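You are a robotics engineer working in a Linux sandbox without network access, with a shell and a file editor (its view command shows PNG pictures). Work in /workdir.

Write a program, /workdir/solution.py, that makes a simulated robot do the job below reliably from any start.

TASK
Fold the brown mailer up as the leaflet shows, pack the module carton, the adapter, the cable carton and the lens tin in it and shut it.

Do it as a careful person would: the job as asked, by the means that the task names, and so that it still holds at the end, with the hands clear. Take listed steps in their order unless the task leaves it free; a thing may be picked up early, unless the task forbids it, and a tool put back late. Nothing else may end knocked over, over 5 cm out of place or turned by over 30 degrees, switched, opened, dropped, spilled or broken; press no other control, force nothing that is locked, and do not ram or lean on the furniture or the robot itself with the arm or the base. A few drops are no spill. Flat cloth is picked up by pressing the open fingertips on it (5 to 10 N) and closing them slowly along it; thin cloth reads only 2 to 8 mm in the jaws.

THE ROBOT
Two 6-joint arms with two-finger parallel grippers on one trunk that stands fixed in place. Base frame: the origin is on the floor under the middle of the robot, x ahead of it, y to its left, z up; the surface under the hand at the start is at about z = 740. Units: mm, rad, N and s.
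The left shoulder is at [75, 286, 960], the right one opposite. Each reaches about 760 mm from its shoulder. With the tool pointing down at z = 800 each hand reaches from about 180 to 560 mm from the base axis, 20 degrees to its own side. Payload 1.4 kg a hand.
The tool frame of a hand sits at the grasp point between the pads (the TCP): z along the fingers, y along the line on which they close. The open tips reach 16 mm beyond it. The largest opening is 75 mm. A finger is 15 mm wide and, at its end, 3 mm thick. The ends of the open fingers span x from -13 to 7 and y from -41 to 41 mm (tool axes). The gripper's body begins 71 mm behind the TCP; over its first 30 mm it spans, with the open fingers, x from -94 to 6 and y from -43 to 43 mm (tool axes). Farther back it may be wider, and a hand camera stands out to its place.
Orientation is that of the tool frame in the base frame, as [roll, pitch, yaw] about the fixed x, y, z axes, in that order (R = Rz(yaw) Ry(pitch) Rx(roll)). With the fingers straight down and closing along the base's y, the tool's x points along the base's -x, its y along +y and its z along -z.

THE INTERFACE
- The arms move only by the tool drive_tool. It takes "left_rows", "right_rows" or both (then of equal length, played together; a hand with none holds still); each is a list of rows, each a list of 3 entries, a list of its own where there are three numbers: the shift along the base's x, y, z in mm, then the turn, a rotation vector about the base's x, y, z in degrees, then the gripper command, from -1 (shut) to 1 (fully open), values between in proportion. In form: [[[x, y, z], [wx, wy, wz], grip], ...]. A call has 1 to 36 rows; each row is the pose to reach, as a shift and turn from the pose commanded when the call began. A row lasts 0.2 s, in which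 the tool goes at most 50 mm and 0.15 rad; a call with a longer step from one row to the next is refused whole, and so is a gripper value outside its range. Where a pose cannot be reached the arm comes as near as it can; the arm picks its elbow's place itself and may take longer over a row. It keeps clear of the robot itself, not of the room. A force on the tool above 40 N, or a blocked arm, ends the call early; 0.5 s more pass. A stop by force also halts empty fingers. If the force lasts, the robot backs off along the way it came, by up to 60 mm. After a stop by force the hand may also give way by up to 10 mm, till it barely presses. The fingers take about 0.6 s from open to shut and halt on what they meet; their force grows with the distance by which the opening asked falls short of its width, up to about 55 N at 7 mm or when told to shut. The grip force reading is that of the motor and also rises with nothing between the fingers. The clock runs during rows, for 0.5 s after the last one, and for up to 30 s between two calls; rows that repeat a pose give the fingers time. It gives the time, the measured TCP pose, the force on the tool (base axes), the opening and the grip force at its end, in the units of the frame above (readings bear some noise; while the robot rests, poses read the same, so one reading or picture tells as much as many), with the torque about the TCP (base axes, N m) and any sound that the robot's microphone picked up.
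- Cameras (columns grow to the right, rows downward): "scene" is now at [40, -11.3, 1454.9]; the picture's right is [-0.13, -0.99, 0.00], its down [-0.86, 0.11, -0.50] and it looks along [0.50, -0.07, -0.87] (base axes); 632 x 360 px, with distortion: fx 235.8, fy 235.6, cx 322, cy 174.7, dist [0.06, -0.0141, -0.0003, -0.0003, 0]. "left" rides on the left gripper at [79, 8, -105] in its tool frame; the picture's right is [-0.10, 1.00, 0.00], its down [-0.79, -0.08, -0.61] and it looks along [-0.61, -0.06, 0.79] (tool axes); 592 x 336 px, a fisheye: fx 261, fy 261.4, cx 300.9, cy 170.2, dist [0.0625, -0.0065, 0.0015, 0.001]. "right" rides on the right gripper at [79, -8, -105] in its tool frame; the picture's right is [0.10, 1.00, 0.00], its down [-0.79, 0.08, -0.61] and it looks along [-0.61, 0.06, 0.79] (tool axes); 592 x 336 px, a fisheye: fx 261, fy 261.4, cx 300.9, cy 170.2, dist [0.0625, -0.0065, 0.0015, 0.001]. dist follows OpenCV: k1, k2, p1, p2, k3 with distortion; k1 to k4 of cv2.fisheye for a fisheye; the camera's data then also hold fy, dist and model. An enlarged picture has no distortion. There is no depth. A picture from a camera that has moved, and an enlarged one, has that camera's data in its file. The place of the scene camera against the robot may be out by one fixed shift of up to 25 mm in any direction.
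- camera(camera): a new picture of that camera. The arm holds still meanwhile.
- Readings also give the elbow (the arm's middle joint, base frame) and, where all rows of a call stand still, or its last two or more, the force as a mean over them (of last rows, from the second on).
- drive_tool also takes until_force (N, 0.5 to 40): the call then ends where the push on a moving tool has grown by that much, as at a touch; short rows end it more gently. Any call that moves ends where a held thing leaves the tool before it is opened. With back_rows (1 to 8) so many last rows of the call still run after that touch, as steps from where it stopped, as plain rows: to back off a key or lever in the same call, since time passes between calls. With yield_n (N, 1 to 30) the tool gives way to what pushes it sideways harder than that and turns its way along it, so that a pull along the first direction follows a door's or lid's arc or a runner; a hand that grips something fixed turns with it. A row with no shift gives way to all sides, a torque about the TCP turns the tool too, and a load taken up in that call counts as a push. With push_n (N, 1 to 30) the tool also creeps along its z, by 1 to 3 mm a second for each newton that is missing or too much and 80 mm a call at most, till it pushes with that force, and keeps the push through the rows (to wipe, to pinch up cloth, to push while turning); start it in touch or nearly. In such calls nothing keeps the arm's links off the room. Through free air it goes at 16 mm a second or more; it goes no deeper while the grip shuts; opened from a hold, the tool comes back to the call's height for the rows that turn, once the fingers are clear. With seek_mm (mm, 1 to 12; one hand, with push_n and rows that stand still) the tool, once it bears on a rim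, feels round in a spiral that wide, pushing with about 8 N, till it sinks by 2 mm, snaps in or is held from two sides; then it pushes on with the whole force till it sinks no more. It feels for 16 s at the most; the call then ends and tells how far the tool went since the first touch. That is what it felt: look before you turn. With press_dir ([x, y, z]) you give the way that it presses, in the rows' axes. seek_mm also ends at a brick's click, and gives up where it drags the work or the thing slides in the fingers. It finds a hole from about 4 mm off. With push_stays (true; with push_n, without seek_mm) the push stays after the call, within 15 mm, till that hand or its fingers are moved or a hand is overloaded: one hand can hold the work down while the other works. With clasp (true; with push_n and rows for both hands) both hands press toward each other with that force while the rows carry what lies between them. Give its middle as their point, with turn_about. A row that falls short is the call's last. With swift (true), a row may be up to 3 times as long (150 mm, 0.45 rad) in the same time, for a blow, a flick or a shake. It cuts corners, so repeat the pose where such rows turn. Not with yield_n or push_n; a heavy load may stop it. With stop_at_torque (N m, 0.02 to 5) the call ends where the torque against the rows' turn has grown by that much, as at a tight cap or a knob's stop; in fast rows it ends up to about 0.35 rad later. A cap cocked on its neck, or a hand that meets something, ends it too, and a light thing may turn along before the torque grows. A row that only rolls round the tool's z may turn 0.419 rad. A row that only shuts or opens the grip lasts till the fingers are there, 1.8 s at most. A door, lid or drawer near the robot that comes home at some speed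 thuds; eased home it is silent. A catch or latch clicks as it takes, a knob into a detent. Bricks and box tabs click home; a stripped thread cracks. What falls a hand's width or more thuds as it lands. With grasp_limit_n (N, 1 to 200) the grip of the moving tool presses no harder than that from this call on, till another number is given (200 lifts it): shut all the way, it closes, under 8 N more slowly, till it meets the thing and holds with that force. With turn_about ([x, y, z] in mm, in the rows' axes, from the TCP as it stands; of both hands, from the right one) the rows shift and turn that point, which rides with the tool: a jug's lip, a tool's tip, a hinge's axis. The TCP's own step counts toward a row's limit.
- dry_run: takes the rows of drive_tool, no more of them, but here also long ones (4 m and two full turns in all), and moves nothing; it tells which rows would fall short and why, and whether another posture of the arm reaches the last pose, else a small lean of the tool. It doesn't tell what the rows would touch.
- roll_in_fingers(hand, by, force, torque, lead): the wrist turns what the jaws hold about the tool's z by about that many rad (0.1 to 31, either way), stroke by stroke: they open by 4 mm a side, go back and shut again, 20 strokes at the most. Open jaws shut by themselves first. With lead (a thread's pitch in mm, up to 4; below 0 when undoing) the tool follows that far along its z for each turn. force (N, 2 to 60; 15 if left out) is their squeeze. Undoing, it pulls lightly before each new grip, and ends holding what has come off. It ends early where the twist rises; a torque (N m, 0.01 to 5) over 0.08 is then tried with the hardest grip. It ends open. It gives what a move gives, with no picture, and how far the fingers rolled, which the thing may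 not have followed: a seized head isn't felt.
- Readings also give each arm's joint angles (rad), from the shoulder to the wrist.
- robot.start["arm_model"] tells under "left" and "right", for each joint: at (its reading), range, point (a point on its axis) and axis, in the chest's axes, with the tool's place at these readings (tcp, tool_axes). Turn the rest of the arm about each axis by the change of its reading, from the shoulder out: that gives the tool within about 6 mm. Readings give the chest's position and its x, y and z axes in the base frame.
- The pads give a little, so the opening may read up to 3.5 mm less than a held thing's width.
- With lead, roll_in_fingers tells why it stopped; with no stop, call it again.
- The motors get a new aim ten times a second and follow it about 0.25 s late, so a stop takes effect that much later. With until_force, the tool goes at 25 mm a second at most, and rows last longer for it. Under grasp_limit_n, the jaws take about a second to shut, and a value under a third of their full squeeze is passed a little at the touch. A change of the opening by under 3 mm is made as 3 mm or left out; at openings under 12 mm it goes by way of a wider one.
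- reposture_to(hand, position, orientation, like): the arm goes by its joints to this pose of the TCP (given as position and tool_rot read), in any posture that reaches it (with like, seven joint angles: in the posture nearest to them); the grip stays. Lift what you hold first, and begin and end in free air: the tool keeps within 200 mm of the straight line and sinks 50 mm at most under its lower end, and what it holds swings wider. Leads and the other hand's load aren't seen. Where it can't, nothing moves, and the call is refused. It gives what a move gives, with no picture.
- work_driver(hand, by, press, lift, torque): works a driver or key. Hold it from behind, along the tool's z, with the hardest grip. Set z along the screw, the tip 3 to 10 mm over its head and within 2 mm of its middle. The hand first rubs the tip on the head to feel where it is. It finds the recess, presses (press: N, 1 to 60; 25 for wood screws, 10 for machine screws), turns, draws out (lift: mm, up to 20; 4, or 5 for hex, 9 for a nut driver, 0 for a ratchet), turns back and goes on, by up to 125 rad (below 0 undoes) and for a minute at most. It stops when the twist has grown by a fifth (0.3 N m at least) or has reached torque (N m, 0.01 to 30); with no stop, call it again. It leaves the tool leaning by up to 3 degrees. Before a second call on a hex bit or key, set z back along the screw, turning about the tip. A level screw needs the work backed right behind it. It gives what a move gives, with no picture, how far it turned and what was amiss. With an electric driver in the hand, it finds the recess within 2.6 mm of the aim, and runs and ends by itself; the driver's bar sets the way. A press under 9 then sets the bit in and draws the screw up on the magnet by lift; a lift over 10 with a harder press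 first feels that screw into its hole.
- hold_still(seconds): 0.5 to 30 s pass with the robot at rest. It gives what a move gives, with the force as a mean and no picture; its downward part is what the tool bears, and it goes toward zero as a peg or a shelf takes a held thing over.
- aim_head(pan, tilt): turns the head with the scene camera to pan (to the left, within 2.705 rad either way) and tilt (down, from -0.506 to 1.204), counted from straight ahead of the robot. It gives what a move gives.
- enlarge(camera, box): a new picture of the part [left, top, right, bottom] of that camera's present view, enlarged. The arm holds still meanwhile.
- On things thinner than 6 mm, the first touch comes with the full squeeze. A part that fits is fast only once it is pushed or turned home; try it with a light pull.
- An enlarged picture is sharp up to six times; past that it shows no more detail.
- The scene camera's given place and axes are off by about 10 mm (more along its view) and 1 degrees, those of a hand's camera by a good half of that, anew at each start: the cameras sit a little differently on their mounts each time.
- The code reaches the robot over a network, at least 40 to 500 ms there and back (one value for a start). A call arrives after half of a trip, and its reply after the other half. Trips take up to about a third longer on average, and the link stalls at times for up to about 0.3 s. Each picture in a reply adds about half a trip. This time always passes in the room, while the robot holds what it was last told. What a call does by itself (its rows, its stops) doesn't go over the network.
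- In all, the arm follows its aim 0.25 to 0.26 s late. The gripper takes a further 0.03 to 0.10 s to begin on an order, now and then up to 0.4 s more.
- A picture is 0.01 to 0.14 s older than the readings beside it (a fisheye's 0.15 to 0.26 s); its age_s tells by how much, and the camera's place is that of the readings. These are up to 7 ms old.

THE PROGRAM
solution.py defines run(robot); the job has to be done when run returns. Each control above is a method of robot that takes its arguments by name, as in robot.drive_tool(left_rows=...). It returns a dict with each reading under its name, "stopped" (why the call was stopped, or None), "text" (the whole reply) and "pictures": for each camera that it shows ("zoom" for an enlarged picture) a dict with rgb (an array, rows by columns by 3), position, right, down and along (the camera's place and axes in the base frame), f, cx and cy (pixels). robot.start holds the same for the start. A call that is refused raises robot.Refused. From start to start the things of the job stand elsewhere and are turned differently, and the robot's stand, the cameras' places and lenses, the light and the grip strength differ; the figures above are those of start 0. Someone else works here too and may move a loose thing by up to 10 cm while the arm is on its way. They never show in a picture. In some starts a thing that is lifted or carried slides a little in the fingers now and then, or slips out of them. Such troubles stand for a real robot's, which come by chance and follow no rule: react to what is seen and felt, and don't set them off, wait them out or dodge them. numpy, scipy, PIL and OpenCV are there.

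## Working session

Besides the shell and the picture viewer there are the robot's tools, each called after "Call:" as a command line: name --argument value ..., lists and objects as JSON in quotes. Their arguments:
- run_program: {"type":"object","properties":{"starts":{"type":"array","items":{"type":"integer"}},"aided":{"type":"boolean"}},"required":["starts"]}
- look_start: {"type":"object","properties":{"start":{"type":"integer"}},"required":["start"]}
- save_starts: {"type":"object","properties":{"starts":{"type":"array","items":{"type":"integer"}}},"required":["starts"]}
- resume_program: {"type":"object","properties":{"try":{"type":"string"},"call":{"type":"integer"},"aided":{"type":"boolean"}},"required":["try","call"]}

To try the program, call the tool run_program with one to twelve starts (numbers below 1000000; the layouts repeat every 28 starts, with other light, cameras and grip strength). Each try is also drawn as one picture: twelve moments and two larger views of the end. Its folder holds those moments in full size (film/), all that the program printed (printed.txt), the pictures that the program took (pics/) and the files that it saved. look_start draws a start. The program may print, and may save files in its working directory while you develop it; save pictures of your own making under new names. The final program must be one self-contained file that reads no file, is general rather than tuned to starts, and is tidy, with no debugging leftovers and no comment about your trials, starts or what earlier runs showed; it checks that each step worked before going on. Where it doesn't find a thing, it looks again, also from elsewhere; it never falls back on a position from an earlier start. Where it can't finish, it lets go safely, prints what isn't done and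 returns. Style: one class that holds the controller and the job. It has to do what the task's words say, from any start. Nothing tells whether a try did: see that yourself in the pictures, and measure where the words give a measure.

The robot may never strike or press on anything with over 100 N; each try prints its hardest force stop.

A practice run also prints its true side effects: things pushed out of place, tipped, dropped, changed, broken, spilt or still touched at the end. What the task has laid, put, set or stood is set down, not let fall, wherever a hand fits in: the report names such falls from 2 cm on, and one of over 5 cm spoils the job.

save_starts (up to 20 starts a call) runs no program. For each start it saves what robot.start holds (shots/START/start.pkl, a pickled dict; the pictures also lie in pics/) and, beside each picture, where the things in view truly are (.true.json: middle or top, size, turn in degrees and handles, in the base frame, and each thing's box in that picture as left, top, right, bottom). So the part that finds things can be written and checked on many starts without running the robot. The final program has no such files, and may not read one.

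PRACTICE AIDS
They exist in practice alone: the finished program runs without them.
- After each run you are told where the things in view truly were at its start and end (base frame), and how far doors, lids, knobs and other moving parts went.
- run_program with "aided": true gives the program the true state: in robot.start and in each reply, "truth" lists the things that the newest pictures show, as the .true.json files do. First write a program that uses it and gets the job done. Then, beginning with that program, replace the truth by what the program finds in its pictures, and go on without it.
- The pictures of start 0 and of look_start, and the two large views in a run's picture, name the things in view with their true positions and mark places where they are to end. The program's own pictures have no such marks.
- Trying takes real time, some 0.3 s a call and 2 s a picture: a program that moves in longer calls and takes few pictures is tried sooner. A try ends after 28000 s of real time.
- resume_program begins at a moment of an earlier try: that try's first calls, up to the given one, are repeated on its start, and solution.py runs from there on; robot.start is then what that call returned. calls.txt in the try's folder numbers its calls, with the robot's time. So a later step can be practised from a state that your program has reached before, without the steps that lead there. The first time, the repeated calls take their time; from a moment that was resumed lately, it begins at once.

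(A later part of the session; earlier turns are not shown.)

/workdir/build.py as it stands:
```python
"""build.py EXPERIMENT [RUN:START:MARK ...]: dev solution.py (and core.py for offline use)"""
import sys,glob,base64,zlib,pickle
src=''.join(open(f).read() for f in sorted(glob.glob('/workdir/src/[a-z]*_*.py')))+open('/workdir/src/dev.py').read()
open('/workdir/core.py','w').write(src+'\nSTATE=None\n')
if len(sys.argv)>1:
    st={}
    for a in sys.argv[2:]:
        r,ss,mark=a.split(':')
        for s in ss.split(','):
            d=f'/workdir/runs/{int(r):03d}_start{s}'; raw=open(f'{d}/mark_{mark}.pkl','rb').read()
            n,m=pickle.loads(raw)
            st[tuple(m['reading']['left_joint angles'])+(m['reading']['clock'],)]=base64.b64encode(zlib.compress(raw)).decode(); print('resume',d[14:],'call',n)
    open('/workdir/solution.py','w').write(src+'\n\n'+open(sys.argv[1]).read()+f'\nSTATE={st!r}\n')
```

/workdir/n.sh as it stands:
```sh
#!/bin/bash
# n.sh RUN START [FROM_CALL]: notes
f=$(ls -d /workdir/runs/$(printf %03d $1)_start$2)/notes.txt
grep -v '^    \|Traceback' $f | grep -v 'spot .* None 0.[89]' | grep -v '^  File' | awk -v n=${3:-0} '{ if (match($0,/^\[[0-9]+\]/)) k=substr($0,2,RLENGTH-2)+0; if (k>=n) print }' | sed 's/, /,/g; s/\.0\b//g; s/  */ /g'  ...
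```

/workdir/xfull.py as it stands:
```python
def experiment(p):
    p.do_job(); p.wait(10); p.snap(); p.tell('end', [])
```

Call:
resume_program --try "072_start6" --call 429 --aided true

```text
start 6: the program ran to its end; ended at 995 s after 79 calls; force stops 0; side effects: none; picture: runs/074_start6/film.png
truly, at the start (base frame, mm): brown mailer middle [472.0, -78.0, 741.0], turned -90.0 degrees; module carton middle [427.0, 249.0, 752.0], turned -25.0 degrees; brown mailer inside top [476.0, -78.0, 743.0], turned -90.0 degrees; adapter middle [521.0, 197.0, 749.0], turned 169.0 degrees; cable carton middle [583.0, -457.0, 748.0], turned 169.0 degrees; lens tin middle [603.0, -331.0, 750.0], turned -129.0 degrees; brown mailer left front ear middle [388.0, 42.0, 741.0], turned to -0.0 degrees (shut 90.0, open 0.0); brown mailer front wall middle [387.0, -78.0, 741.0], turned to 0.0 degrees (shut 90.0, open 0.0); brown mailer left outer wall middle [472.0, 50.0, 741.0], turned to -0.0 degrees (shut 90.0, open 0.0); brown mailer left wall top middle [472.0, 82.0, 741.0], turned to 0.0 degrees (shut 90.0, open 0.0); brown mailer left inner wall middle [471.0, 114.0, 741.0], turned to 0.0 degrees (shut 90.0, open 0.0); brown mailer right front ear middle [388.0, -198.0, 741.0], turned to -0.0 degrees (shut 90.0, open 0.0); brown mailer left back ear middle [556.0, 43.0, 741.0], turned to 0.0 degrees (shut 90.0, open 0.0); brown mailer back wall middle [558.0, -77.0, 741.0], turned to -0.0 degrees (shut 90.0, open 0.0); brown mailer right outer wall middle [473.0, -205.0, 741.0], turned to -0.0 degrees (shut 90.0, open 0.0); brown mailer right inner wall middle [473.0, -269.0, 741.0], turned to 0.0 degrees (shut 90.0, open 0.0)
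truly, at the end (base frame, mm): brown mailer middle [426.0, -7.0, 741.0], turned -86.0 degrees; module carton middle [448.0, 28.0, 755.0], turned -177.0 degrees; brown mailer inside top [430.0, -7.0, 743.0], turned -86.0 degrees; cable carton middle [455.0, -39.0, 751.0], turned 4.0 degrees; power lead middle [455.0, 407.0, 742.0]; power lead middle [455.0, 502.0, 742.0]; brown mailer right wall top middle [432.0, -102.0, 800.0], turned to 81.9 degrees (shut 90.0, open 0.0); brown mailer right front ear middle [400.0, -104.0, 769.0], turned to 89.5 degrees (shut 90.0, open 0.0); power plug middle [569.0, 383.0, 746.0], turned -90.0 degrees; power plug middle [569.0, 432.0, 746.0], turned -90.0 degrees; brown mailer left wall top middle [420.0, 88.0, 800.0], turned to 85.8 degrees (shut 90.0, open 0.0); power plug middle [569.0, 478.0, 746.0], turned -90.0 degrees; brown mailer left front ear middle [388.0, 86.0, 769.0], turned to 89.5 degrees (shut 90.0, open 0.0); brown mailer right outer wall middle [432.0, -105.0, 771.0], turned to 89.6 degrees (shut 90.0, open 0.0); brown mailer right inner wall middle [432.0, -98.0, 772.0], turned to 97.4 degrees (shut 90.0, open 0.0); brown mailer left outer wall middle [420.0, 91.0, 771.0], turned to 89.5 degrees (shut 90.0, open 0.0)
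truly, parts that move: brown mailer left front ear turns from 90 (shut) to 0 (open) degrees: -0 at the start, -16.3 to 148.5 on the way, 89.5 at the end; brown mailer front wall turns from 90 (shut) to 0 (open) degrees: 0 at the start, 0 to 142.2 on the way, 89.3 at the end; brown mailer left outer wall turns from 90 (shut) to 0 (open) degrees: -0 at the start, -0 to 90.5 on the way, 89.5 at the end; brown mailer left wall top turns from 90 (shut) to 0 (open) degrees: 0 at the start, 0 to 118.9 on the way, 85.8 at the end; brown mailer left inner wall turns from 90 (shut) to 0 (open) degrees: 0 at the start, -1 to 109.8 on the way, 93.5 at the end; brown mailer right front ear turns from 90 (shut) to 0 (open) degrees: -0 at the start, -16.3 to 149.2 on the way, 89.5 at the end; brown mailer left back ear turns from 90 (shut) to 0 (open) degrees: 0 at the start, -28.3 to 156.3 on the way, 89.5 at the end; brown mailer back wall turns from 90 (shut) to 0 (open) degrees: -0 at the start, -0 to 148.4 on the way, 91.1 at the end
real time 127 cpu 14
```

Call:
resume_program --try "072_start12" --call 450 --aided true

```text
start 12: the program ran to its end; ended at 1159 s after 89 calls; force stops 0; side effects: none; picture: runs/075_start12/film.png
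truly, at the start (base frame, mm): brown mailer middle [468.0, -203.0, 741.0], turned -28.0 degrees; module carton middle [370.0, 248.0, 752.0], turned 118.0 degrees; brown mailer inside top [470.0, -199.0, 743.0], turned -28.0 degrees; adapter middle [593.0, 324.0, 749.0], turned 85.0 degrees; cable carton middle [667.0, -380.0, 748.0], turned -92.0 degrees; lens tin middle [345.0, -362.0, 750.0], turned -92.0 degrees; brown mailer left front ear middle [323.0, -222.0, 741.0], turned to -0.0 degrees (shut 90.0, open 0.0); brown mailer left inner wall middle [298.0, -114.0, 741.0], turned to 0.0 degrees (shut 90.0, open 0.0); brown mailer left back ear middle [401.0, -73.0, 741.0], turned to 0.0 degrees (shut 90.0, open 0.0); brown mailer left outer wall middle [355.0, -144.0, 741.0], turned to -0.0 degrees (shut 90.0, open 0.0); brown mailer front wall middle [428.0, -278.0, 741.0], turned to 0.0 degrees (shut 90.0, open 0.0); brown mailer left wall top middle [326.0, -129.0, 741.0], turned to 0.0 degrees (shut 90.0, open 0.0); brown mailer left lid wing middle [451.0, -2.0, 741.0], turned to 0.0 degrees (shut 90.0, open 0.0); brown mailer back wall middle [508.0, -127.0, 741.0], turned to -0.0 degrees (shut 90.0, open 0.0); brown mailer right front ear middle [535.0, -333.0, 741.0], turned to -0.0 degrees (shut 90.0, open 0.0); brown mailer lid middle [547.0, -53.0, 741.0], turned to -0.0 degrees (shut 90.0, open 0.0)
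truly, at the end (base frame, mm): brown mailer middle [425.0, -9.0, 741.0], turned -85.0 degrees; module carton middle [446.0, 23.0, 755.0], turned 5.0 degrees; brown mailer inside top [429.0, -8.0, 743.0], turned -85.0 degrees; adapter middle [395.0, 19.0, 752.0], turned 5.0 degrees; cable carton middle [454.0, -42.0, 751.0], turned 6.0 degrees; lens tin middle [407.0, -48.0, 753.0], turned -83.0 degrees; power lead middle [405.0, 407.0, 742.0]; power lead middle [405.0, 502.0, 742.0]; power plug middle [519.0, 383.0, 746.0], turned -90.0 degrees; power plug middle [519.0, 432.0, 746.0], turned -90.0 degrees; power plug middle [519.0, 478.0, 746.0], turned -90.0 degrees; power plug middle [519.0, 527.0, 746.0], turned -90.0 degrees; brown mailer right wall top middle [432.0, -104.0, 800.0], turned to 85.0 degrees (shut 90.0, open 0.0); brown mailer right front ear middle [401.0, -106.0, 769.0], turned to 89.5 degrees (shut 90.0, open 0.0); power plug middle [519.0, 575.0, 746.0], turned -90.0 degrees; brown mailer right outer wall middle [433.0, -107.0, 771.0], turned to 89.5 degrees (shut 90.0, open 0.0)
truly, parts that move: brown mailer left front ear turns from 90 (shut) to 0 (open) degrees: -0 at the start, -12.4 to 148 on the way, 89.5 at the end; brown mailer left inner wall turns from 90 (shut) to 0 (open) degrees: 0 at the start, -1.7 to 109.9 on the way, 89.7 at the end; brown mailer left back ear turns from 90 (shut) to 0 (open) degrees: 0 at the start, -19.3 to 155.6 on the way, 89.5 at the end; brown mailer left outer wall turns from 90 (shut) to 0 (open) degrees: -0 at the start, -0 to 90.5 on the way, 89.6 at the end; brown mailer front wall turns from 90 (shut) to 0 (open) degrees: 0 at the start, -0.1 to 140.8 on the way, 89.5 at the end; brown mailer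 left wall top turns from 90 (shut) to 0 (open) degrees: 0 at the start, 0 to 112 on the way, 90.7 at the end; brown mailer left lid wing turns from 90 (shut) to 0 (open) degrees: 0 at the start, -1.2 to 166.5 on the way, 95.8 at the end; brown mailer back wall turns from 90 (shut) to 0 (open) degrees: -0 at the start, -0 to 144.8 on the way, 89.9 at the end
real time 160 cpu 14
```

Call:
resume_program --try "072_start8" --call 245 --aided true

```text
start 8: the program ran to its end; ended at 643 s after 42 calls; force stops 0; side effects: none; picture: runs/076_start8/film.png
truly, at the start (base frame, mm): brown mailer middle [427.0, -63.0, 741.0], turned -66.0 degrees; module carton middle [479.0, 312.0, 752.0], turned -51.0 degrees; brown mailer inside top [431.0, -62.0, 743.0], turned -66.0 degrees; adapter middle [631.0, 172.0, 749.0], turned -152.0 degrees; cable carton middle [369.0, -303.0, 748.0], turned -142.0 degrees; lens tin middle [554.0, -407.0, 750.0], turned 12.0 degrees; brown mailer left inner wall middle [348.0, 111.0, 741.0], turned to 0.0 degrees (shut 90.0, open 0.0); brown mailer left wall top middle [362.0, 82.0, 741.0], turned to 0.0 degrees (shut 90.0, open 0.0); brown mailer right front ear middle [400.0, -207.0, 741.0], turned to -0.0 degrees (shut 90.0, open 0.0); brown mailer left outer wall middle [375.0, 53.0, 741.0], turned to -0.0 degrees (shut 90.0, open 0.0); brown mailer left front ear middle [301.0, 11.0, 741.0], turned to -0.0 degrees (shut 90.0, open 0.0); brown mailer front wall middle [350.0, -98.0, 741.0], turned to 0.0 degrees (shut 90.0, open 0.0); brown mailer left back ear middle [455.0, 81.0, 741.0], turned to 0.0 degrees (shut 90.0, open 0.0); brown mailer right outer wall middle [480.0, -180.0, 741.0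], turned to -0.0 degrees (shut 90.0, open 0.0); brown mailer right wall top middle [493.0, -209.0, 741.0], turned to 0.0 degrees (shut 90.0, open 0.0); brown mailer right inner wall middle [506.0, -238.0, 741.0], turned to 0.0 degrees (shut 90.0, open 0.0)
truly, at the end (base frame, mm): brown mailer middle [375.0, 18.0, 741.0], turned -89.0 degrees; module carton middle [479.0, 312.0, 752.0], turned -51.0 degrees; brown mailer inside top [379.0, 18.0, 743.0], turned -89.0 degrees; adapter middle [563.0, 229.0, 749.0], turned 172.0 degrees; cable carton middle [369.0, -303.0, 748.0], turned -142.0 degrees; lens tin middle [554.0, -407.0, 750.0], turned 12.0 degrees; power lead middle [405.0, 407.0, 742.0]; power lead middle [405.0, 502.0, 742.0]; brown mailer left lid wing middle [432.0, 128.0, 855.0], turned to 0.4 degrees (shut 90.0, open 0.0); power plug middle [519.0, 383.0, 746.0], turned -90.0 degrees; power plug middle [519.0, 432.0, 746.0], turned -90.0 degrees; brown mailer left wall top middle [373.0, 113.0, 800.0], turned to 81.9 degrees (shut 90.0, open 0.0); power plug middle [519.0, 478.0, 746.0], turned -90.0 degrees; brown mailer left outer wall middle [373.0, 117.0, 771.0], turned to 89.6 degrees (shut 90.0, open 0.0); power plug middle [519.0, 527.0, 746.0], turned -90.0 degrees; brown mailer left inner wall middle [373.0, 110.0, 772.0], turned to 97.3 degrees (shut 90.0, open 0.0)
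truly, parts that move: brown mailer left inner wall turns from 90 (shut) to 0 (open) degrees: 0 at the start, 0 to 97.5 on the way, 97.3 at the end; brown mailer left wall top turns from 90 (shut) to 0 (open) degrees: 0 at the start, 0 to 81.9 on the way, 81.9 at the end; brown mailer right front ear turns from 90 (shut) to 0 (open) degrees: -0 at the start, -0 to 90 on the way, 89.5 at the end; brown mailer left outer wall turns from 90 (shut) to 0 (open) degrees: -0 at the start, -0 to 89.6 on the way, 89.6 at the end; brown mailer left front ear turns from 90 (shut) to 0 (open) degrees: -0 at the start, -0 to 89.5 on the way, 89.5 at the end; brown mailer front wall turns from 90 (shut) to 0 (open) degrees: 0 at the start, 0 to 89.3 on the way, 89.3 at the end; brown mailer left back ear turns from 90 (shut) to 0 (open) degrees: 0 at the start, 0 to 0 on the way, 0 at the end; brown mailer right outer wall turns from 90 (shut) to 0 (open) degrees: -0 at the start, -0 to 90.4 on the way, 89.6 at the end
real time 70 cpu 6
```

```bash
cd /workdir; W=140 ./n.sh 74 6;  W=140 ./n.sh 75 12;  W=140 ./n.sh 76 8 | grep -v 'edge\|lifted'
```

```text
[443] inspect 801 [423.61,-6.64] -86.97 L=0/-2 lW=94/94 rW=-0/-1
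MARK folding_the_left_wing call 443 clock 856.8
[460] inspect 757 [423.29,-6.91] -86.82 L=0/-2 lW=94/94 rW=97/99
MARK folding_the_right_wing call 460 clock 895
[475] inspect 793 [423.36,-7.42] -86.84 L=5/1 K=44/48
[485] near: K=97 L=33 lW=94 rW=99 box[426,-6,741] -86 t0 | r at[11,-9,130] err[1,8,4] F[6,-6,3]
[490] both 46: K=113 L=42 | r at[10,-14,100] err[-1,1,1] F[-1,0,7]
[491] both 55: K=116 L=51 | r at[11,-17,89] err[1,1,-1] F[0,1,6]
[492] both 63: L=58 | r at[11,-20,80] err[1,0,-1] F[-4,0,4]
[493] both 69: L=64 | r at[11,-23,74] err[1,0,-1] F[1,-1,7]
[495] entered 79: K=109 L=76 box[426,-7,741] -86 t0 | r at[10,-29,65] err[0,-4,-7] F[2,-4,6]
[496] raised 87: K=96 L=84 | r at[11,-33,63] err[1,-5,-14] F[3,-4,2]
[498] pressed 94: K=88 L=91 | r at[9,-33,59] err[-1,1,-4] F[3,-4,8]
[503] inspect 1064 [422.4,-8.24] -86.34 L=96/91 K=110/88
[505] side view 90 100
MARK shutting_the_lid call 506 clock 984.2
[508] end: rI=97 rT=82
[464] inspect 772 [410.41,-8.24] -86.58 L=1/-0 lW=95/96 rW=-0/-1
MARK folding_the_left_wing call 464 clock 994.3
[481] inspect 739 [410.45,-9.01] -86.33 L=-0/-2 lW=102/96 rW=97/100
MARK folding_the_right_wing call 481 clock 1036
[498] inspect 774 [409.7,-9.79] -86.04 L=5/2 K=45/47
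[507] near: K=95 L=33 lW=96 rW=100 box[423,-6,741] -86 t0 | r at[8,-11,130] err[-2,5,4] F[3,-1,4]
[512] both 46: K=114 L=42 | r at[8,-13,99] err[-2,3,0] F[-3,4,4]
[514] both 54: K=116 L=50 box[424,-7,741] -86 t0 | r at[9,-17,91] err[-1,1,1] F[-1,1,5]
[521] both 67: K=110 L=67 box[425,-8,741] -86 t0 | r at[12,-25,77] err[2,-5,-4] F[0,-3,2]
[526] both 70: L=70 box[425,-8,741] -85 t0 | r at[12,-24,74] err[2,-1,-1] F[1,-3,4]
[526] entered 70: | r at[12,-24,74] err[2,-1,-1] F[1,-3,4]
[527] raised 73: K=102 L=71 | r at[7,-25,75] err[-3,3,-2] F[7,-7,3]
[529] pressed 95: K=88 L=92 | r at[7,-28,58] err[-3,6,-6] F[2,-4,7]
[534] inspect 1028 [410.21,-13.26] -85.79 L=97/92 K=109/88
[536] side view 90 100
MARK shutting_the_lid call 537 clock 1147.8
[539] end: box[425,-9,741] -85 t0
MARK raising_the_front_wall call 245 clock 542.5
MARK raising_the_back_wall call 245 clock 542.5
MARK folding_the_right_ears call 245 clock 542.5
MARK folding_the_left_ears call 245 clock 542.5
MARK rolling_the_left_wall call 245 clock 542.5
[260] creased: lI=98 lT=82 rI=4 rT=65 rfe=85
[265] carried: lI=97 lT=82 rI=2 rT=55 rfe=85
[275] SHORT [('left','3','8','0.017')]
[276] caged: rI=97 rT=74 | r at[89,-22,4] err[-3,4,0] F[-1,2,0]
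MARK caged_right call 276 clock 620.3
[277] cage 13 6: rI=109 rT=69 | r at[93,-23,4] err[-2,3,1] F[3,-2,1]
[278] squeeze 13 15.1: rI=104 rT=77 | r at[95,-23,3] err[-1,3,2] F[4,-1,5]
[279] SOUND heard: click,click
[281] seat: rI=99 rT=81 | r at[94,-12,60] err[1,-2,0] F[0,0,11]
[287] inspect 947 [373.39,18.73] -88.47/90/81/98
MARK rolling_the_right_wall call 287 clock 642.5
```

```bash
cd /workdir; python3 build.py xfull.py
```

```text
(no output)
```

Call:
run_program --starts '[3,15,16,17,18,19,20,22,23,25,26,27]' --aided true

```text
start 3: the program ran to its end; ended at 1229 s after 581 calls; force stops 0; side effects: none; picture: runs/077_start3/film.png
truly, at the start (base frame, mm): brown mailer middle [529.0, 52.0, 741.0], turned 124.0 degrees; module carton middle [658.0, 346.0, 752.0], turned -87.0 degrees; brown mailer inside top [526.0, 49.0, 743.0], turned 124.0 degrees; adapter middle [515.0, 348.0, 749.0], turned 177.0 degrees; cable carton middle [536.0, -235.0, 748.0], turned -141.0 degrees; lens tin middle [376.0, -201.0, 750.0], turned 117.0 degrees; brown mailer right back ear middle [393.0, 104.0, 741.0], turned to 0.0 degrees (shut 90.0, open 0.0); brown mailer right inner wall middle [423.0, 211.0, 741.0], turned to 0.0 degrees (shut 90.0, open 0.0); brown mailer right wall top middle [440.0, 184.0, 741.0], turned to 0.0 degrees (shut 90.0, open 0.0); brown mailer right outer wall middle [458.0, 158.0, 741.0], turned to -0.0 degrees (shut 90.0, open 0.0); brown mailer right lid wing middle [327.0, 47.0, 741.0], turned to 0.0 degrees (shut 90.0, open 0.0); brown mailer tuck flap middle [322.0, -87.0, 741.0], turned to -0.0 degrees (shut 90.0, open 0.0); brown mailer right front ear middle [532.0, 198.0, 741.0], turned to -0.0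 degrees (shut 90.0, open 0.0); brown mailer back wall middle [458.0, 4.0, 741.0], turned to -0.0 degrees (shut 90.0, open 0.0); brown mailer lid middle [388.0, -43.0, 741.0], turned to -0.0 degrees (shut 90.0, open 0.0); brown mailer left lid wing middle [448.0, -133.0, 741.0], turned to 0.0 degrees (shut 90.0, open 0.0)
truly, at the end (base frame, mm): brown mailer middle [419.0, 25.0, 741.0], turned -90.0 degrees; adapter middle [394.0, 55.0, 752.0], turned -180.0 degrees; power lead middle [455.0, 557.0, 742.0]; brown mailer left wall top middle [419.0, 120.0, 799.0], turned to 94.0 degrees (shut 90.0, open 0.0); brown mailer left outer wall middle [419.0, 123.0, 771.0], turned to 89.6 degrees (shut 90.0, open 0.0); brown mailer left inner wall middle [419.0, 117.0, 771.0], turned to 86.4 degrees (shut 90.0, open 0.0); brown mailer left lid wing middle [420.0, 110.0, 776.0], turned to 94.8 degrees (shut 90.0, open 0.0); power lead middle [455.0, 652.0, 742.0]; brown mailer right wall top middle [419.0, -71.0, 800.0], turned to 84.5 degrees (shut 90.0, open 0.0); brown mailer right outer wall middle [419.0, -74.0, 771.0], turned to 89.5 degrees (shut 90.0, open 0.0); power plug middle [569.0, 533.0, 746.0], turned -90.0 degrees; brown mailer right inner wall middle [419.0, -67.0, 772.0], turned to 94.7 degrees (shut 90.0, open 0.0); brown mailer right lid wing middle [420.0, -59.0, 776.0], turned to 99.2 degrees (shut 90.0, open 0.0); brown mailer right back ear middle [450.0, -70.0, 769.0], turned to 89.5 degrees (shut 90.0, open 0.0); power plug middle [569.0, 582.0, 746.0], turned -90.0 degrees; brown mailer front wall middle [362.0, 25.0, 770.0], turned to 89.4 degrees (shut 90.0, open 0.0)
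truly, parts that move: brown mailer right back ear turns from 90 (shut) to 0 (open) degrees: 0 at the start, -28.3 to 157 on the way, 89.5 at the end; brown mailer right inner wall turns from 90 (shut) to 0 (open) degrees: 0 at the start, -2.9 to 110.1 on the way, 94.7 at the end; brown mailer right wall top turns from 90 (shut) to 0 (open) degrees: 0 at the start, -0.1 to 114.2 on the way, 84.5 at the end; brown mailer right outer wall turns from 90 (shut) to 0 (open) degrees: -0 at the start, -0 to 90.5 on the way, 89.5 at the end; brown mailer right lid wing turns from 90 (shut) to 0 (open) degrees: 0 at the start, -1 to 172 on the way, 99.2 at the end; brown mailer tuck flap turns from 90 (shut) to 0 (open) degrees: -0 at the start, -0.1 to 116.4 on the way, 88.1 at the end; brown mailer right front ear turns from 90 (shut) to 0 (open) degrees: -0 at the start, -14.4 to 148.5 on the way, 89.5 at the end; brown mailer back wall turns from 90 (shut) to 0 (open) degrees: -0 at the start, -0 to 148.4 on the way, 91 at the end
real time 1143 cpu 109

start 15: the program ran to its end; ended at 1148 s after 523 calls; force stops 0; side effects: none; picture: runs/077_start15/film.png
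truly, at the start (base frame, mm): brown mailer middle [453.0, 117.0, 741.0], turned -70.0 degrees; module carton middle [354.0, 468.0, 752.0], turned -14.0 degrees; brown mailer inside top [456.0, 119.0, 743.0], turned -70.0 degrees; adapter middle [657.0, 350.0, 749.0], turned 175.0 degrees; cable carton middle [403.0, -214.0, 748.0], turned 49.0 degrees; lens tin middle [518.0, -149.0, 750.0], turned 109.0 degrees; brown mailer left front ear middle [333.0, 202.0, 741.0], turned to -0.0 degrees (shut 90.0, open 0.0); brown mailer left inner wall middle [388.0, 298.0, 741.0], turned to 0.0 degrees (shut 90.0, open 0.0); brown mailer left wall top middle [399.0, 268.0, 741.0], turned to 0.0 degrees (shut 90.0, open 0.0); brown mailer left outer wall middle [410.0, 237.0, 741.0], turned to -0.0 degrees (shut 90.0, open 0.0); brown mailer right front ear middle [414.0, -24.0, 741.0], turned to -0.0 degrees (shut 90.0, open 0.0); brown mailer front wall middle [372.0, 88.0, 741.0], turned to 0.0 degrees (shut 90.0, open 0.0); brown mailer left back ear middle [491.0, 258.0, 741.0], turned to 0.0 degrees (shut 90.0, open 0.0); brown mailer right outer wall middle [495.0, -3.0, 741.0], turned to -0.0 degrees (shut 90.0, open 0.0); brown mailer right wall top middle [506.0, -33.0, 741.0], turned to 0.0 degrees (shut 90.0, open 0.0); brown mailer right inner wall middle [517.0, -63.0, 741.0], turned to 0.0 degrees (shut 90.0, open 0.0)
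truly, at the end (base frame, mm): adapter middle [346.0, 51.0, 752.0], turned -178.0 degrees; power lead middle [405.0, 557.0, 742.0]; brown mailer left wall top middle [372.0, 117.0, 799.0], turned to 94.0 degrees (shut 90.0, open 0.0); brown mailer left outer wall middle [371.0, 120.0, 771.0], turned to 89.6 degrees (shut 90.0, open 0.0); brown mailer left inner wall middle [372.0, 114.0, 771.0], turned to 86.4 degrees (shut 90.0, open 0.0); power lead middle [405.0, 652.0, 742.0]; brown mailer left lid wing middle [373.0, 106.0, 776.0], turned to 97.0 degrees (shut 90.0, open 0.0); power plug middle [519.0, 534.0, 746.0], turned -90.0 degrees; brown mailer right wall top middle [378.0, -73.0, 800.0], turned to 82.4 degrees (shut 90.0, open 0.0); power plug middle [519.0, 582.0, 746.0], turned -90.0 degrees; brown mailer right outer wall middle [378.0, -77.0, 771.0], turned to 89.6 degrees (shut 90.0, open 0.0); brown mailer right inner wall middle [378.0, -70.0, 772.0], turned to 96.9 degrees (shut 90.0, open 0.0); brown mailer right lid wing middle [378.0, -62.0, 776.0], turned to 99.8 degrees (shut 90.0, open 0.0); power plug middle [519.0, 629.0, 746.0], turned -90.0 degrees; brown mailer lid middle [375.0, 22.0, 797.0], turned to 91.5 degrees (shut 90.0, open 0.0); brown mailer front wall middle [318.0, 20.0, 770.0], turned to 89.5 degrees (shut 90.0, open 0.0)
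truly, parts that move: brown mailer left front ear turns from 90 (shut) to 0 (open) degrees: -0 at the start, -16.9 to 146.8 on the way, 89.5 at the end; brown mailer left inner wall turns from 90 (shut) to 0 (open) degrees: 0 at the start, 0 to 108.3 on the way, 86.4 at the end; brown mailer left wall top turns from 90 (shut) to 0 (open) degrees: 0 at the start, 0 to 118.7 on the way, 94 at the end; brown mailer left outer wall turns from 90 (shut) to 0 (open) degrees: -0 at the start, -0 to 90.5 on the way, 89.6 at the end; brown mailer right front ear turns from 90 (shut) to 0 (open) degrees: -0 at the start, -16.9 to 149.5 on the way, 89.5 at the end; brown mailer front wall turns from 90 (shut) to 0 (open) degrees: 0 at the start, 0 to 142.4 on the way, 89.5 at the end; brown mailer left back ear turns from 90 (shut) to 0 (open) degrees: 0 at the start, -27.6 to 155.6 on the way, 89.5 at the end; brown mailer right outer wall turns from 90 (shut) to 0 (open) degrees: -0 at the start, -0 to 90.4 on the way, 89.6 at the end
real time 1069 cpu 86

start 16: the program ran to its end; ended at 1040 s after 499 calls; force stops 0; side effects: none; picture: runs/077_start16/film.png
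truly, at the start (base frame, mm): brown mailer middle [460.0, -132.0, 741.0], turned -102.0 degrees; module carton middle [512.0, 175.0, 752.0], turned -67.0 degrees; brown mailer inside top [464.0, -133.0, 743.0], turned -102.0 degrees; adapter middle [437.0, 285.0, 749.0], turned 98.0 degrees; cable carton middle [425.0, -464.0, 748.0], turned -133.0 degrees; lens tin middle [522.0, -396.0, 750.0], turned 156.0 degrees; power lead middle [405.0, 502.0, 742.0]; power lead middle [405.0, 407.0, 742.0]; power plug middle [519.0, 478.0, 746.0], turned -90.0 degrees; power plug middle [519.0, 432.0, 746.0], turned -90.0 degrees; power plug middle [519.0, 527.0, 746.0], turned -90.0 degrees; power plug middle [519.0, 383.0, 746.0], turned -90.0 degrees; brown mailer right inner wall middle [421.0, -320.0, 741.0], turned to 0.0 degrees (shut 90.0, open 0.0); brown mailer right wall top middle [428.0, -289.0, 741.0], turned to 0.0 degrees (shut 90.0, open 0.0); brown mailer right front ear middle [353.0, -232.0, 741.0], turned to -0.0 degrees (shut 90.0, open 0.0); brown mailer right outer wall middle [434.0, -257.0, 741.0], turned to -0.0 degrees (shut 90.0, open 0.0)
truly, at the end (base frame, mm): adapter middle [353.0, 15.0, 752.0], turned -180.0 degrees; cable carton middle [401.0, -49.0, 751.0], turned 1.0 degrees; lens tin middle [355.0, -56.0, 753.0], turned 161.0 degrees; power lead middle [405.0, 407.0, 742.0]; power lead middle [405.0, 502.0, 742.0]; power plug middle [519.0, 383.0, 746.0], turned -90.0 degrees; power plug middle [519.0, 432.0, 746.0], turned -90.0 degrees; power plug middle [519.0, 478.0, 746.0], turned -90.0 degrees; brown mailer right wall top middle [377.0, -111.0, 800.0], turned to 80.8 degrees (shut 90.0, open 0.0); power plug middle [519.0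, 527.0, 746.0], turned -90.0 degrees; brown mailer right outer wall middle [377.0, -114.0, 771.0], turned to 89.6 degrees (shut 90.0, open 0.0); brown mailer right inner wall middle [377.0, -107.0, 772.0], turned to 98.4 degrees (shut 90.0, open 0.0); brown mailer left wall top middle [374.0, 79.0, 799.0], turned to 91.8 degrees (shut 90.0, open 0.0); brown mailer right lid wing middle [377.0, -99.0, 776.0], turned to 99.5 degrees (shut 90.0, open 0.0); power plug middle [519.0, 575.0, 746.0], turned -90.0 degrees; brown mailer left outer wall middle [374.0, 83.0, 771.0], turned to 89.6 degrees (shut 90.0, open 0.0)
truly, parts that move: brown mailer right inner wall turns from 90 (shut) to 0 (open) degrees: 0 at the start, -1 to 109.3 on the way, 98.4 at the end; brown mailer right wall top turns from 90 (shut) to 0 (open) degrees: 0 at the start, 0 to 111.8 on the way, 80.8 at the end; brown mailer right front ear turns from 90 (shut) to 0 (open) degrees: -0 at the start, -16.4 to 147.2 on the way, 89.5 at the end; brown mailer right outer wall turns from 90 (shut) to 0 (open) degrees: -0 at the start, -0 to 90.4 on the way, 89.6 at the end; brown mailer right back ear turns from 90 (shut) to 0 (open) degrees: 0 at the start, -29.2 to 157.6 on the way, 89.5 at the end; brown mailer left front ear turns from 90 (shut) to 0 (open) degrees: -0 at the start, -16.4 to 147.1 on the way, 89.5 at the end; brown mailer left inner wall turns from 90 (shut) to 0 (open) degrees: 0 at the start, -2.3 to 103.4 on the way, 88.1 at the end; brown mailer left wall top turns from 90 (shut) to 0 (open) degrees: 0 at the start, 0 to 114.4 on the way, 91.8 at the end
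real time 1014 cpu 79

start 17: the program ran to its end; ended at 1164 s after 545 calls; force stops 0; side effects: none; picture: runs/077_start17/film.png
truly, at the start (base frame, mm): brown mailer middle [451.0, -11.0, 741.0], turned -107.0 degrees; module carton middle [643.0, 140.0, 752.0], turned -127.0 degrees; brown mailer inside top [454.0, -12.0, 743.0], turned -107.0 degrees; adapter middle [482.0, 271.0, 749.0], turned 36.0 degrees; cable carton middle [568.0, -377.0, 748.0], turned -177.0 degrees; lens tin middle [453.0, -361.0, 750.0], turned 60.0 degrees; brown mailer right wall top middle [404.0, -164.0, 741.0], turned to 0.0 degrees (shut 90.0, open 0.0); brown mailer right inner wall middle [395.0, -195.0, 741.0], turned to 0.0 degrees (shut 90.0, open 0.0); brown mailer right outer wall middle [414.0, -133.0, 741.0], turned to -0.0 degrees (shut 90.0, open 0.0); brown mailer right front ear middle [335.0, -101.0, 741.0], turned to -0.0 degrees (shut 90.0, open 0.0); brown mailer left front ear middle [405.0, 128.0, 741.0], turned to -0.0 degrees (shut 90.0, open 0.0); brown mailer front wall middle [369.0, 14.0, 741.0], turned to 0.0 degrees (shut 90.0, open 0.0); brown mailer right back ear middle [496.0, -150.0, 741.0], turned to 0.0 degrees (shut 90.0, open 0.0); brown mailer left outer wall middle [488.0, 111.0, 741.0], turned to -0.0 degrees (shut 90.0, open 0.0); brown mailer left wall top middle [497.0, 142.0, 741.0], turned to 0.0 degrees (shut 90.0, open 0.0); brown mailer left inner wall middle [507.0, 172.0, 741.0], turned to 0.0 degrees (shut 90.0, open 0.0)
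truly, at the end (base frame, mm): adapter middle [341.0, 27.0, 752.0], turned -177.0 degrees; cable carton middle [399.0, -38.0, 751.0], turned 2.0 degrees; lens tin middle [349.0, -41.0, 753.0], turned 70.0 degrees; power lead middle [405.0, 407.0, 742.0]; power lead middle [405.0, 502.0, 742.0]; power plug middle [519.0, 432.0, 746.0], turned -90.0 degrees; power plug middle [519.0, 383.0, 746.0], turned -90.0 degrees; power plug middle [519.0, 478.0, 746.0], turned -90.0 degrees; brown mailer right wall top middle [373.0, -98.0, 800.0], turned to 82.5 degrees (shut 90.0, open 0.0); power plug middle [519.0, 527.0, 746.0], turned -90.0 degrees; brown mailer right outer wall middle [373.0, -101.0, 771.0], turned to 89.6 degrees (shut 90.0, open 0.0); brown mailer left wall top middle [364.0, 92.0, 800.0], turned to 89.0 degrees (shut 90.0, open 0.0); brown mailer right inner wall middle [373.0, -94.0, 772.0], turned to 96.7 degrees (shut 90.0, open 0.0); brown mailer right lid wing middle [373.0, -86.0, 776.0], turned to 99.6 degrees (shut 90.0, open 0.0); brown mailer left outer wall middle [363.0, 95.0, 771.0], turned to 89.5 degrees (shut 90.0, open 0.0); power plug middle [519.0, 575.0, 746.0], turned -90.0 degrees
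truly, parts that move: brown mailer right wall top turns from 90 (shut) to 0 (open) degrees: 0 at the start, 0 to 113 on the way, 82.5 at the end; brown mailer right inner wall turns from 90 (shut) to 0 (open) degrees: 0 at the start, -1.5 to 109.6 on the way, 96.7 at the end; brown mailer right outer wall turns from 90 (shut) to 0 (open) degrees: -0 at the start, -0.1 to 90.4 on the way, 89.6 at the end; brown mailer right front ear turns from 90 (shut) to 0 (open) degrees: -0 at the start, -16 to 146.9 on the way, 89.5 at the end; brown mailer left front ear turns from 90 (shut) to 0 (open) degrees: -0 at the start, -16 to 147.1 on the way, 89.5 at the end; brown mailer front wall turns from 90 (shut) to 0 (open) degrees: 0 at the start, -0.4 to 142.1 on the way, 89.3 at the end; brown mailer right back ear turns from 90 (shut) to 0 (open) degrees: 0 at the start, -30 to 157.5 on the way, 89.5 at the end; brown mailer left outer wall turns from 90 (shut) to 0 (open) degrees: -0 at the start, -0 to 90.5 on the way, 89.5 at the end
real time 1083 cpu 83

start 18: the program ran to its end; ended at 1038 s after 496 calls; force stops 0; side effects: none; picture: runs/077_start18/film.png
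truly, at the start (base frame, mm): brown mailer middle [481.0, 3.0, 741.0], turned -91.0 degrees; module carton middle [364.0, 194.0, 752.0], turned -56.0 degrees; brown mailer inside top [485.0, 3.0, 743.0], turned -91.0 degrees; adapter middle [375.0, 317.0, 749.0], turned 77.0 degrees; cable carton middle [551.0, -321.0, 748.0], turned 179.0 degrees; lens tin middle [412.0, -327.0, 750.0], turned -11.0 degrees; brown mailer left front ear middle [399.0, 125.0, 741.0], turned to -0.0 degrees (shut 90.0, open 0.0); brown mailer left wall top middle [484.0, 163.0, 741.0], turned to 0.0 degrees (shut 90.0, open 0.0); brown mailer left outer wall middle [484.0, 130.0, 741.0], turned to -0.0 degrees (shut 90.0, open 0.0); brown mailer left inner wall middle [485.0, 195.0, 741.0], turned to 0.0 degrees (shut 90.0, open 0.0); brown mailer front wall middle [395.0, 5.0, 741.0], turned to 0.0 degrees (shut 90.0, open 0.0); brown mailer right front ear middle [394.0, -115.0, 741.0], turned to -0.0 degrees (shut 90.0, open 0.0); brown mailer left back ear middle [568.0, 121.0, 741.0], turned to 0.0 degrees (shut 90.0, open 0.0); brown mailer right wall top middle [477.0, -157.0, 741.0], turned to 0.0 degrees (shut 90.0, open 0.0); brown mailer right inner wall middle [476.0, -189.0, 741.0], turned to 0.0 degrees (shut 90.0, open 0.0); brown mailer right outer wall middle [478.0, -124.0, 741.0], turned to -0.0 degrees (shut 90.0, open 0.0)
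truly, at the end (base frame, mm): adapter middle [348.0, 20.0, 752.0], turned 1.0 degrees; power lead middle [405.0, 457.0, 742.0]; power lead middle [405.0, 552.0, 742.0]; power plug middle [519.0, 433.0, 746.0], turned -90.0 degrees; power plug middle [519.0, 482.0, 746.0], turned -90.0 degrees; brown mailer right wall top middle [381.0, -104.0, 800.0], turned to 88.5 degrees (shut 90.0, open 0.0); power plug middle [519.0, 528.0, 746.0], turned -90.0 degrees; brown mailer right outer wall middle [381.0, -107.0, 771.0], turned to 89.5 degrees (shut 90.0, open 0.0); brown mailer left wall top middle [374.0, 86.0, 799.0], turned to 92.3 degrees (shut 90.0, open 0.0); brown mailer right inner wall middle [381.0, -100.0, 771.0], turned to 90.8 degrees (shut 90.0, open 0.0); brown mailer right lid wing middle [381.0, -92.0, 776.0], turned to 99.3 degrees (shut 90.0, open 0.0); power plug middle [519.0, 577.0, 746.0], turned -90.0 degrees; brown mailer left outer wall middle [374.0, 90.0, 771.0], turned to 89.6 degrees (shut 90.0, open 0.0); brown mailer left inner wall middle [375.0, 83.0, 771.0], turned to 88.0 degrees (shut 90.0, open 0.0); brown mailer left lid wing middle [375.0, 75.0, 776.0], turned to 97.6 degrees (shut 90.0, open 0.0); power plug middle [519.0, 625.0, 746.0], turned -90.0 degrees
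truly, parts that move: brown mailer left front ear turns from 90 (shut) to 0 (open) degrees: -0 at the start, -16.1 to 148 on the way, 89.5 at the end; brown mailer left wall top turns from 90 (shut) to 0 (open) degrees: 0 at the start, 0 to 112 on the way, 92.3 at the end; brown mailer left outer wall turns from 90 (shut) to 0 (open) degrees: -0 at the start, -0 to 90.5 on the way, 89.6 at the end; brown mailer left inner wall turns from 90 (shut) to 0 (open) degrees: 0 at the start, -0.2 to 107.9 on the way, 88 at the end; brown mailer front wall turns from 90 (shut) to 0 (open) degrees: 0 at the start, -0.1 to 142.1 on the way, 89.2 at the end; brown mailer right front ear turns from 90 (shut) to 0 (open) degrees: -0 at the start, -16.1 to 146.6 on the way, 89.5 at the end; brown mailer left back ear turns from 90 (shut) to 0 (open) degrees: 0 at the start, -18.6 to 154.5 on the way, 89.5 at the end; brown mailer right wall top turns from 90 (shut) to 0 (open) degrees: 0 at the start, 0 to 98.3 on the way, 88.5 at the end
real time 1003 cpu 86

start 19: the program ran to its end; ended at 1180 s after 525 calls; force stops 0; side effects: none; picture: runs/077_start19/film.png
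truly, at the start (base frame, mm): brown mailer middle [462.0, -112.0, 741.0], turned -107.0 degrees; module carton middle [519.0, 193.0, 752.0], turned 135.0 degrees; brown mailer inside top [466.0, -113.0, 743.0], turned -107.0 degrees; adapter middle [374.0, 109.0, 749.0], turned -107.0 degrees; cable carton middle [600.0, -405.0, 748.0], turned 180.0 degrees; lens tin middle [423.0, -390.0, 750.0], turned -129.0 degrees; brown mailer right inner wall middle [406.0, -295.0, 741.0], turned to 0.0 degrees (shut 90.0, open 0.0); brown mailer right front ear middle [347.0, -202.0, 741.0], turned to -0.0 degrees (shut 90.0, open 0.0); brown mailer right wall top middle [416.0, -265.0, 741.0], turned to 0.0 degrees (shut 90.0, open 0.0); brown mailer right outer wall middle [425.0, -234.0, 741.0], turned to -0.0 degrees (shut 90.0, open 0.0); brown mailer left front ear middle [416.0, 27.0, 741.0], turned to -0.0 degrees (shut 90.0, open 0.0); brown mailer front wall middle [380.0, -87.0, 741.0], turned to 0.0 degrees (shut 90.0, open 0.0); brown mailer right back ear middle [508.0, -251.0, 741.0], turned to 0.0 degrees (shut 90.0, open 0.0); brown mailer left outer wall middle [499.0, 10.0, 741.0], turned to -0.0 degrees (shut 90.0, open 0.0); brown mailer left wall top middle [508.0, 41.0, 741.0], turned to 0.0 degrees (shut 90.0, open 0.0); brown mailer left inner wall middle [517.0, 72.0, 741.0], turned to 0.0 degrees (shut 90.0, open 0.0)
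truly, at the end (base frame, mm): brown mailer middle [425.0, -2.0, 741.0], turned -91.0 degrees; module carton middle [450.0, 36.0, 755.0], turned -1.0 degrees; brown mailer inside top [429.0, -2.0, 743.0], turned -91.0 degrees; adapter middle [400.0, 29.0, 752.0], turned -1.0 degrees; cable carton middle [450.0, -39.0, 751.0], turned 179.0 degrees; lens tin middle [402.0, -42.0, 753.0], turned -125.0 degrees; power lead middle [455.0, 357.0, 742.0]; power lead middle [455.0, 452.0, 742.0]; power plug middle [569.0, 382.0, 746.0], turned -90.0 degrees; power plug middle [569.0, 428.0, 746.0], turned -90.0 degrees; brown mailer left wall top middle [426.0, 93.0, 800.0], turned to 80.9 degrees (shut 90.0, open 0.0); brown mailer left lid wing middle [485.0, 106.0, 855.0], turned to 0.2 degrees (shut 90.0, open 0.0); brown mailer right lid wing middle [482.0, -111.0, 855.0], turned to -0.2 degrees (shut 90.0, open 0.0); brown mailer right wall top middle [424.0, -97.0, 800.0], turned to 82.9 degrees (shut 90.0, open 0.0); power plug middle [569.0, 333.0, 746.0], turned -90.0 degrees; power plug middle [569.0, 477.0, 746.0], turned -90.0 degrees
truly, parts that move: brown mailer right inner wall turns from 90 (shut) to 0 (open) degrees: 0 at the start, -2.7 to 109.8 on the way, 96.3 at the end; brown mailer right front ear turns from 90 (shut) to 0 (open) degrees: -0 at the start, -18.3 to 147.3 on the way, 89.5 at the end; brown mailer right wall top turns from 90 (shut) to 0 (open) degrees: 0 at the start, 0 to 111.4 on the way, 82.9 at the end; brown mailer right outer wall turns from 90 (shut) to 0 (open) degrees: -0 at the start, -0 to 90.4 on the way, 89.6 at the end; brown mailer left front ear turns from 90 (shut) to 0 (open) degrees: -0 at the start, -18.3 to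 147.6 on the way, 89.5 at the end; brown mailer front wall turns from 90 (shut) to 0 (open) degrees: 0 at the start, -0.1 to 142.9 on the way, 89.4 at the end; brown mailer right back ear turns from 90 (shut) to 0 (open) degrees: 0 at the start, -29.6 to 157 on the way, 89.5 at the end; brown mailer left outer wall turns from 90 (shut) to 0 (open) degrees: -0 at the start, -0 to 90.4 on the way, 89.6 at the end
real time 1080 cpu 96

start 20: the program ran to its end; ended at 1168 s after 538 calls; force stops 0; side effects: none; picture: runs/077_start20/film.png
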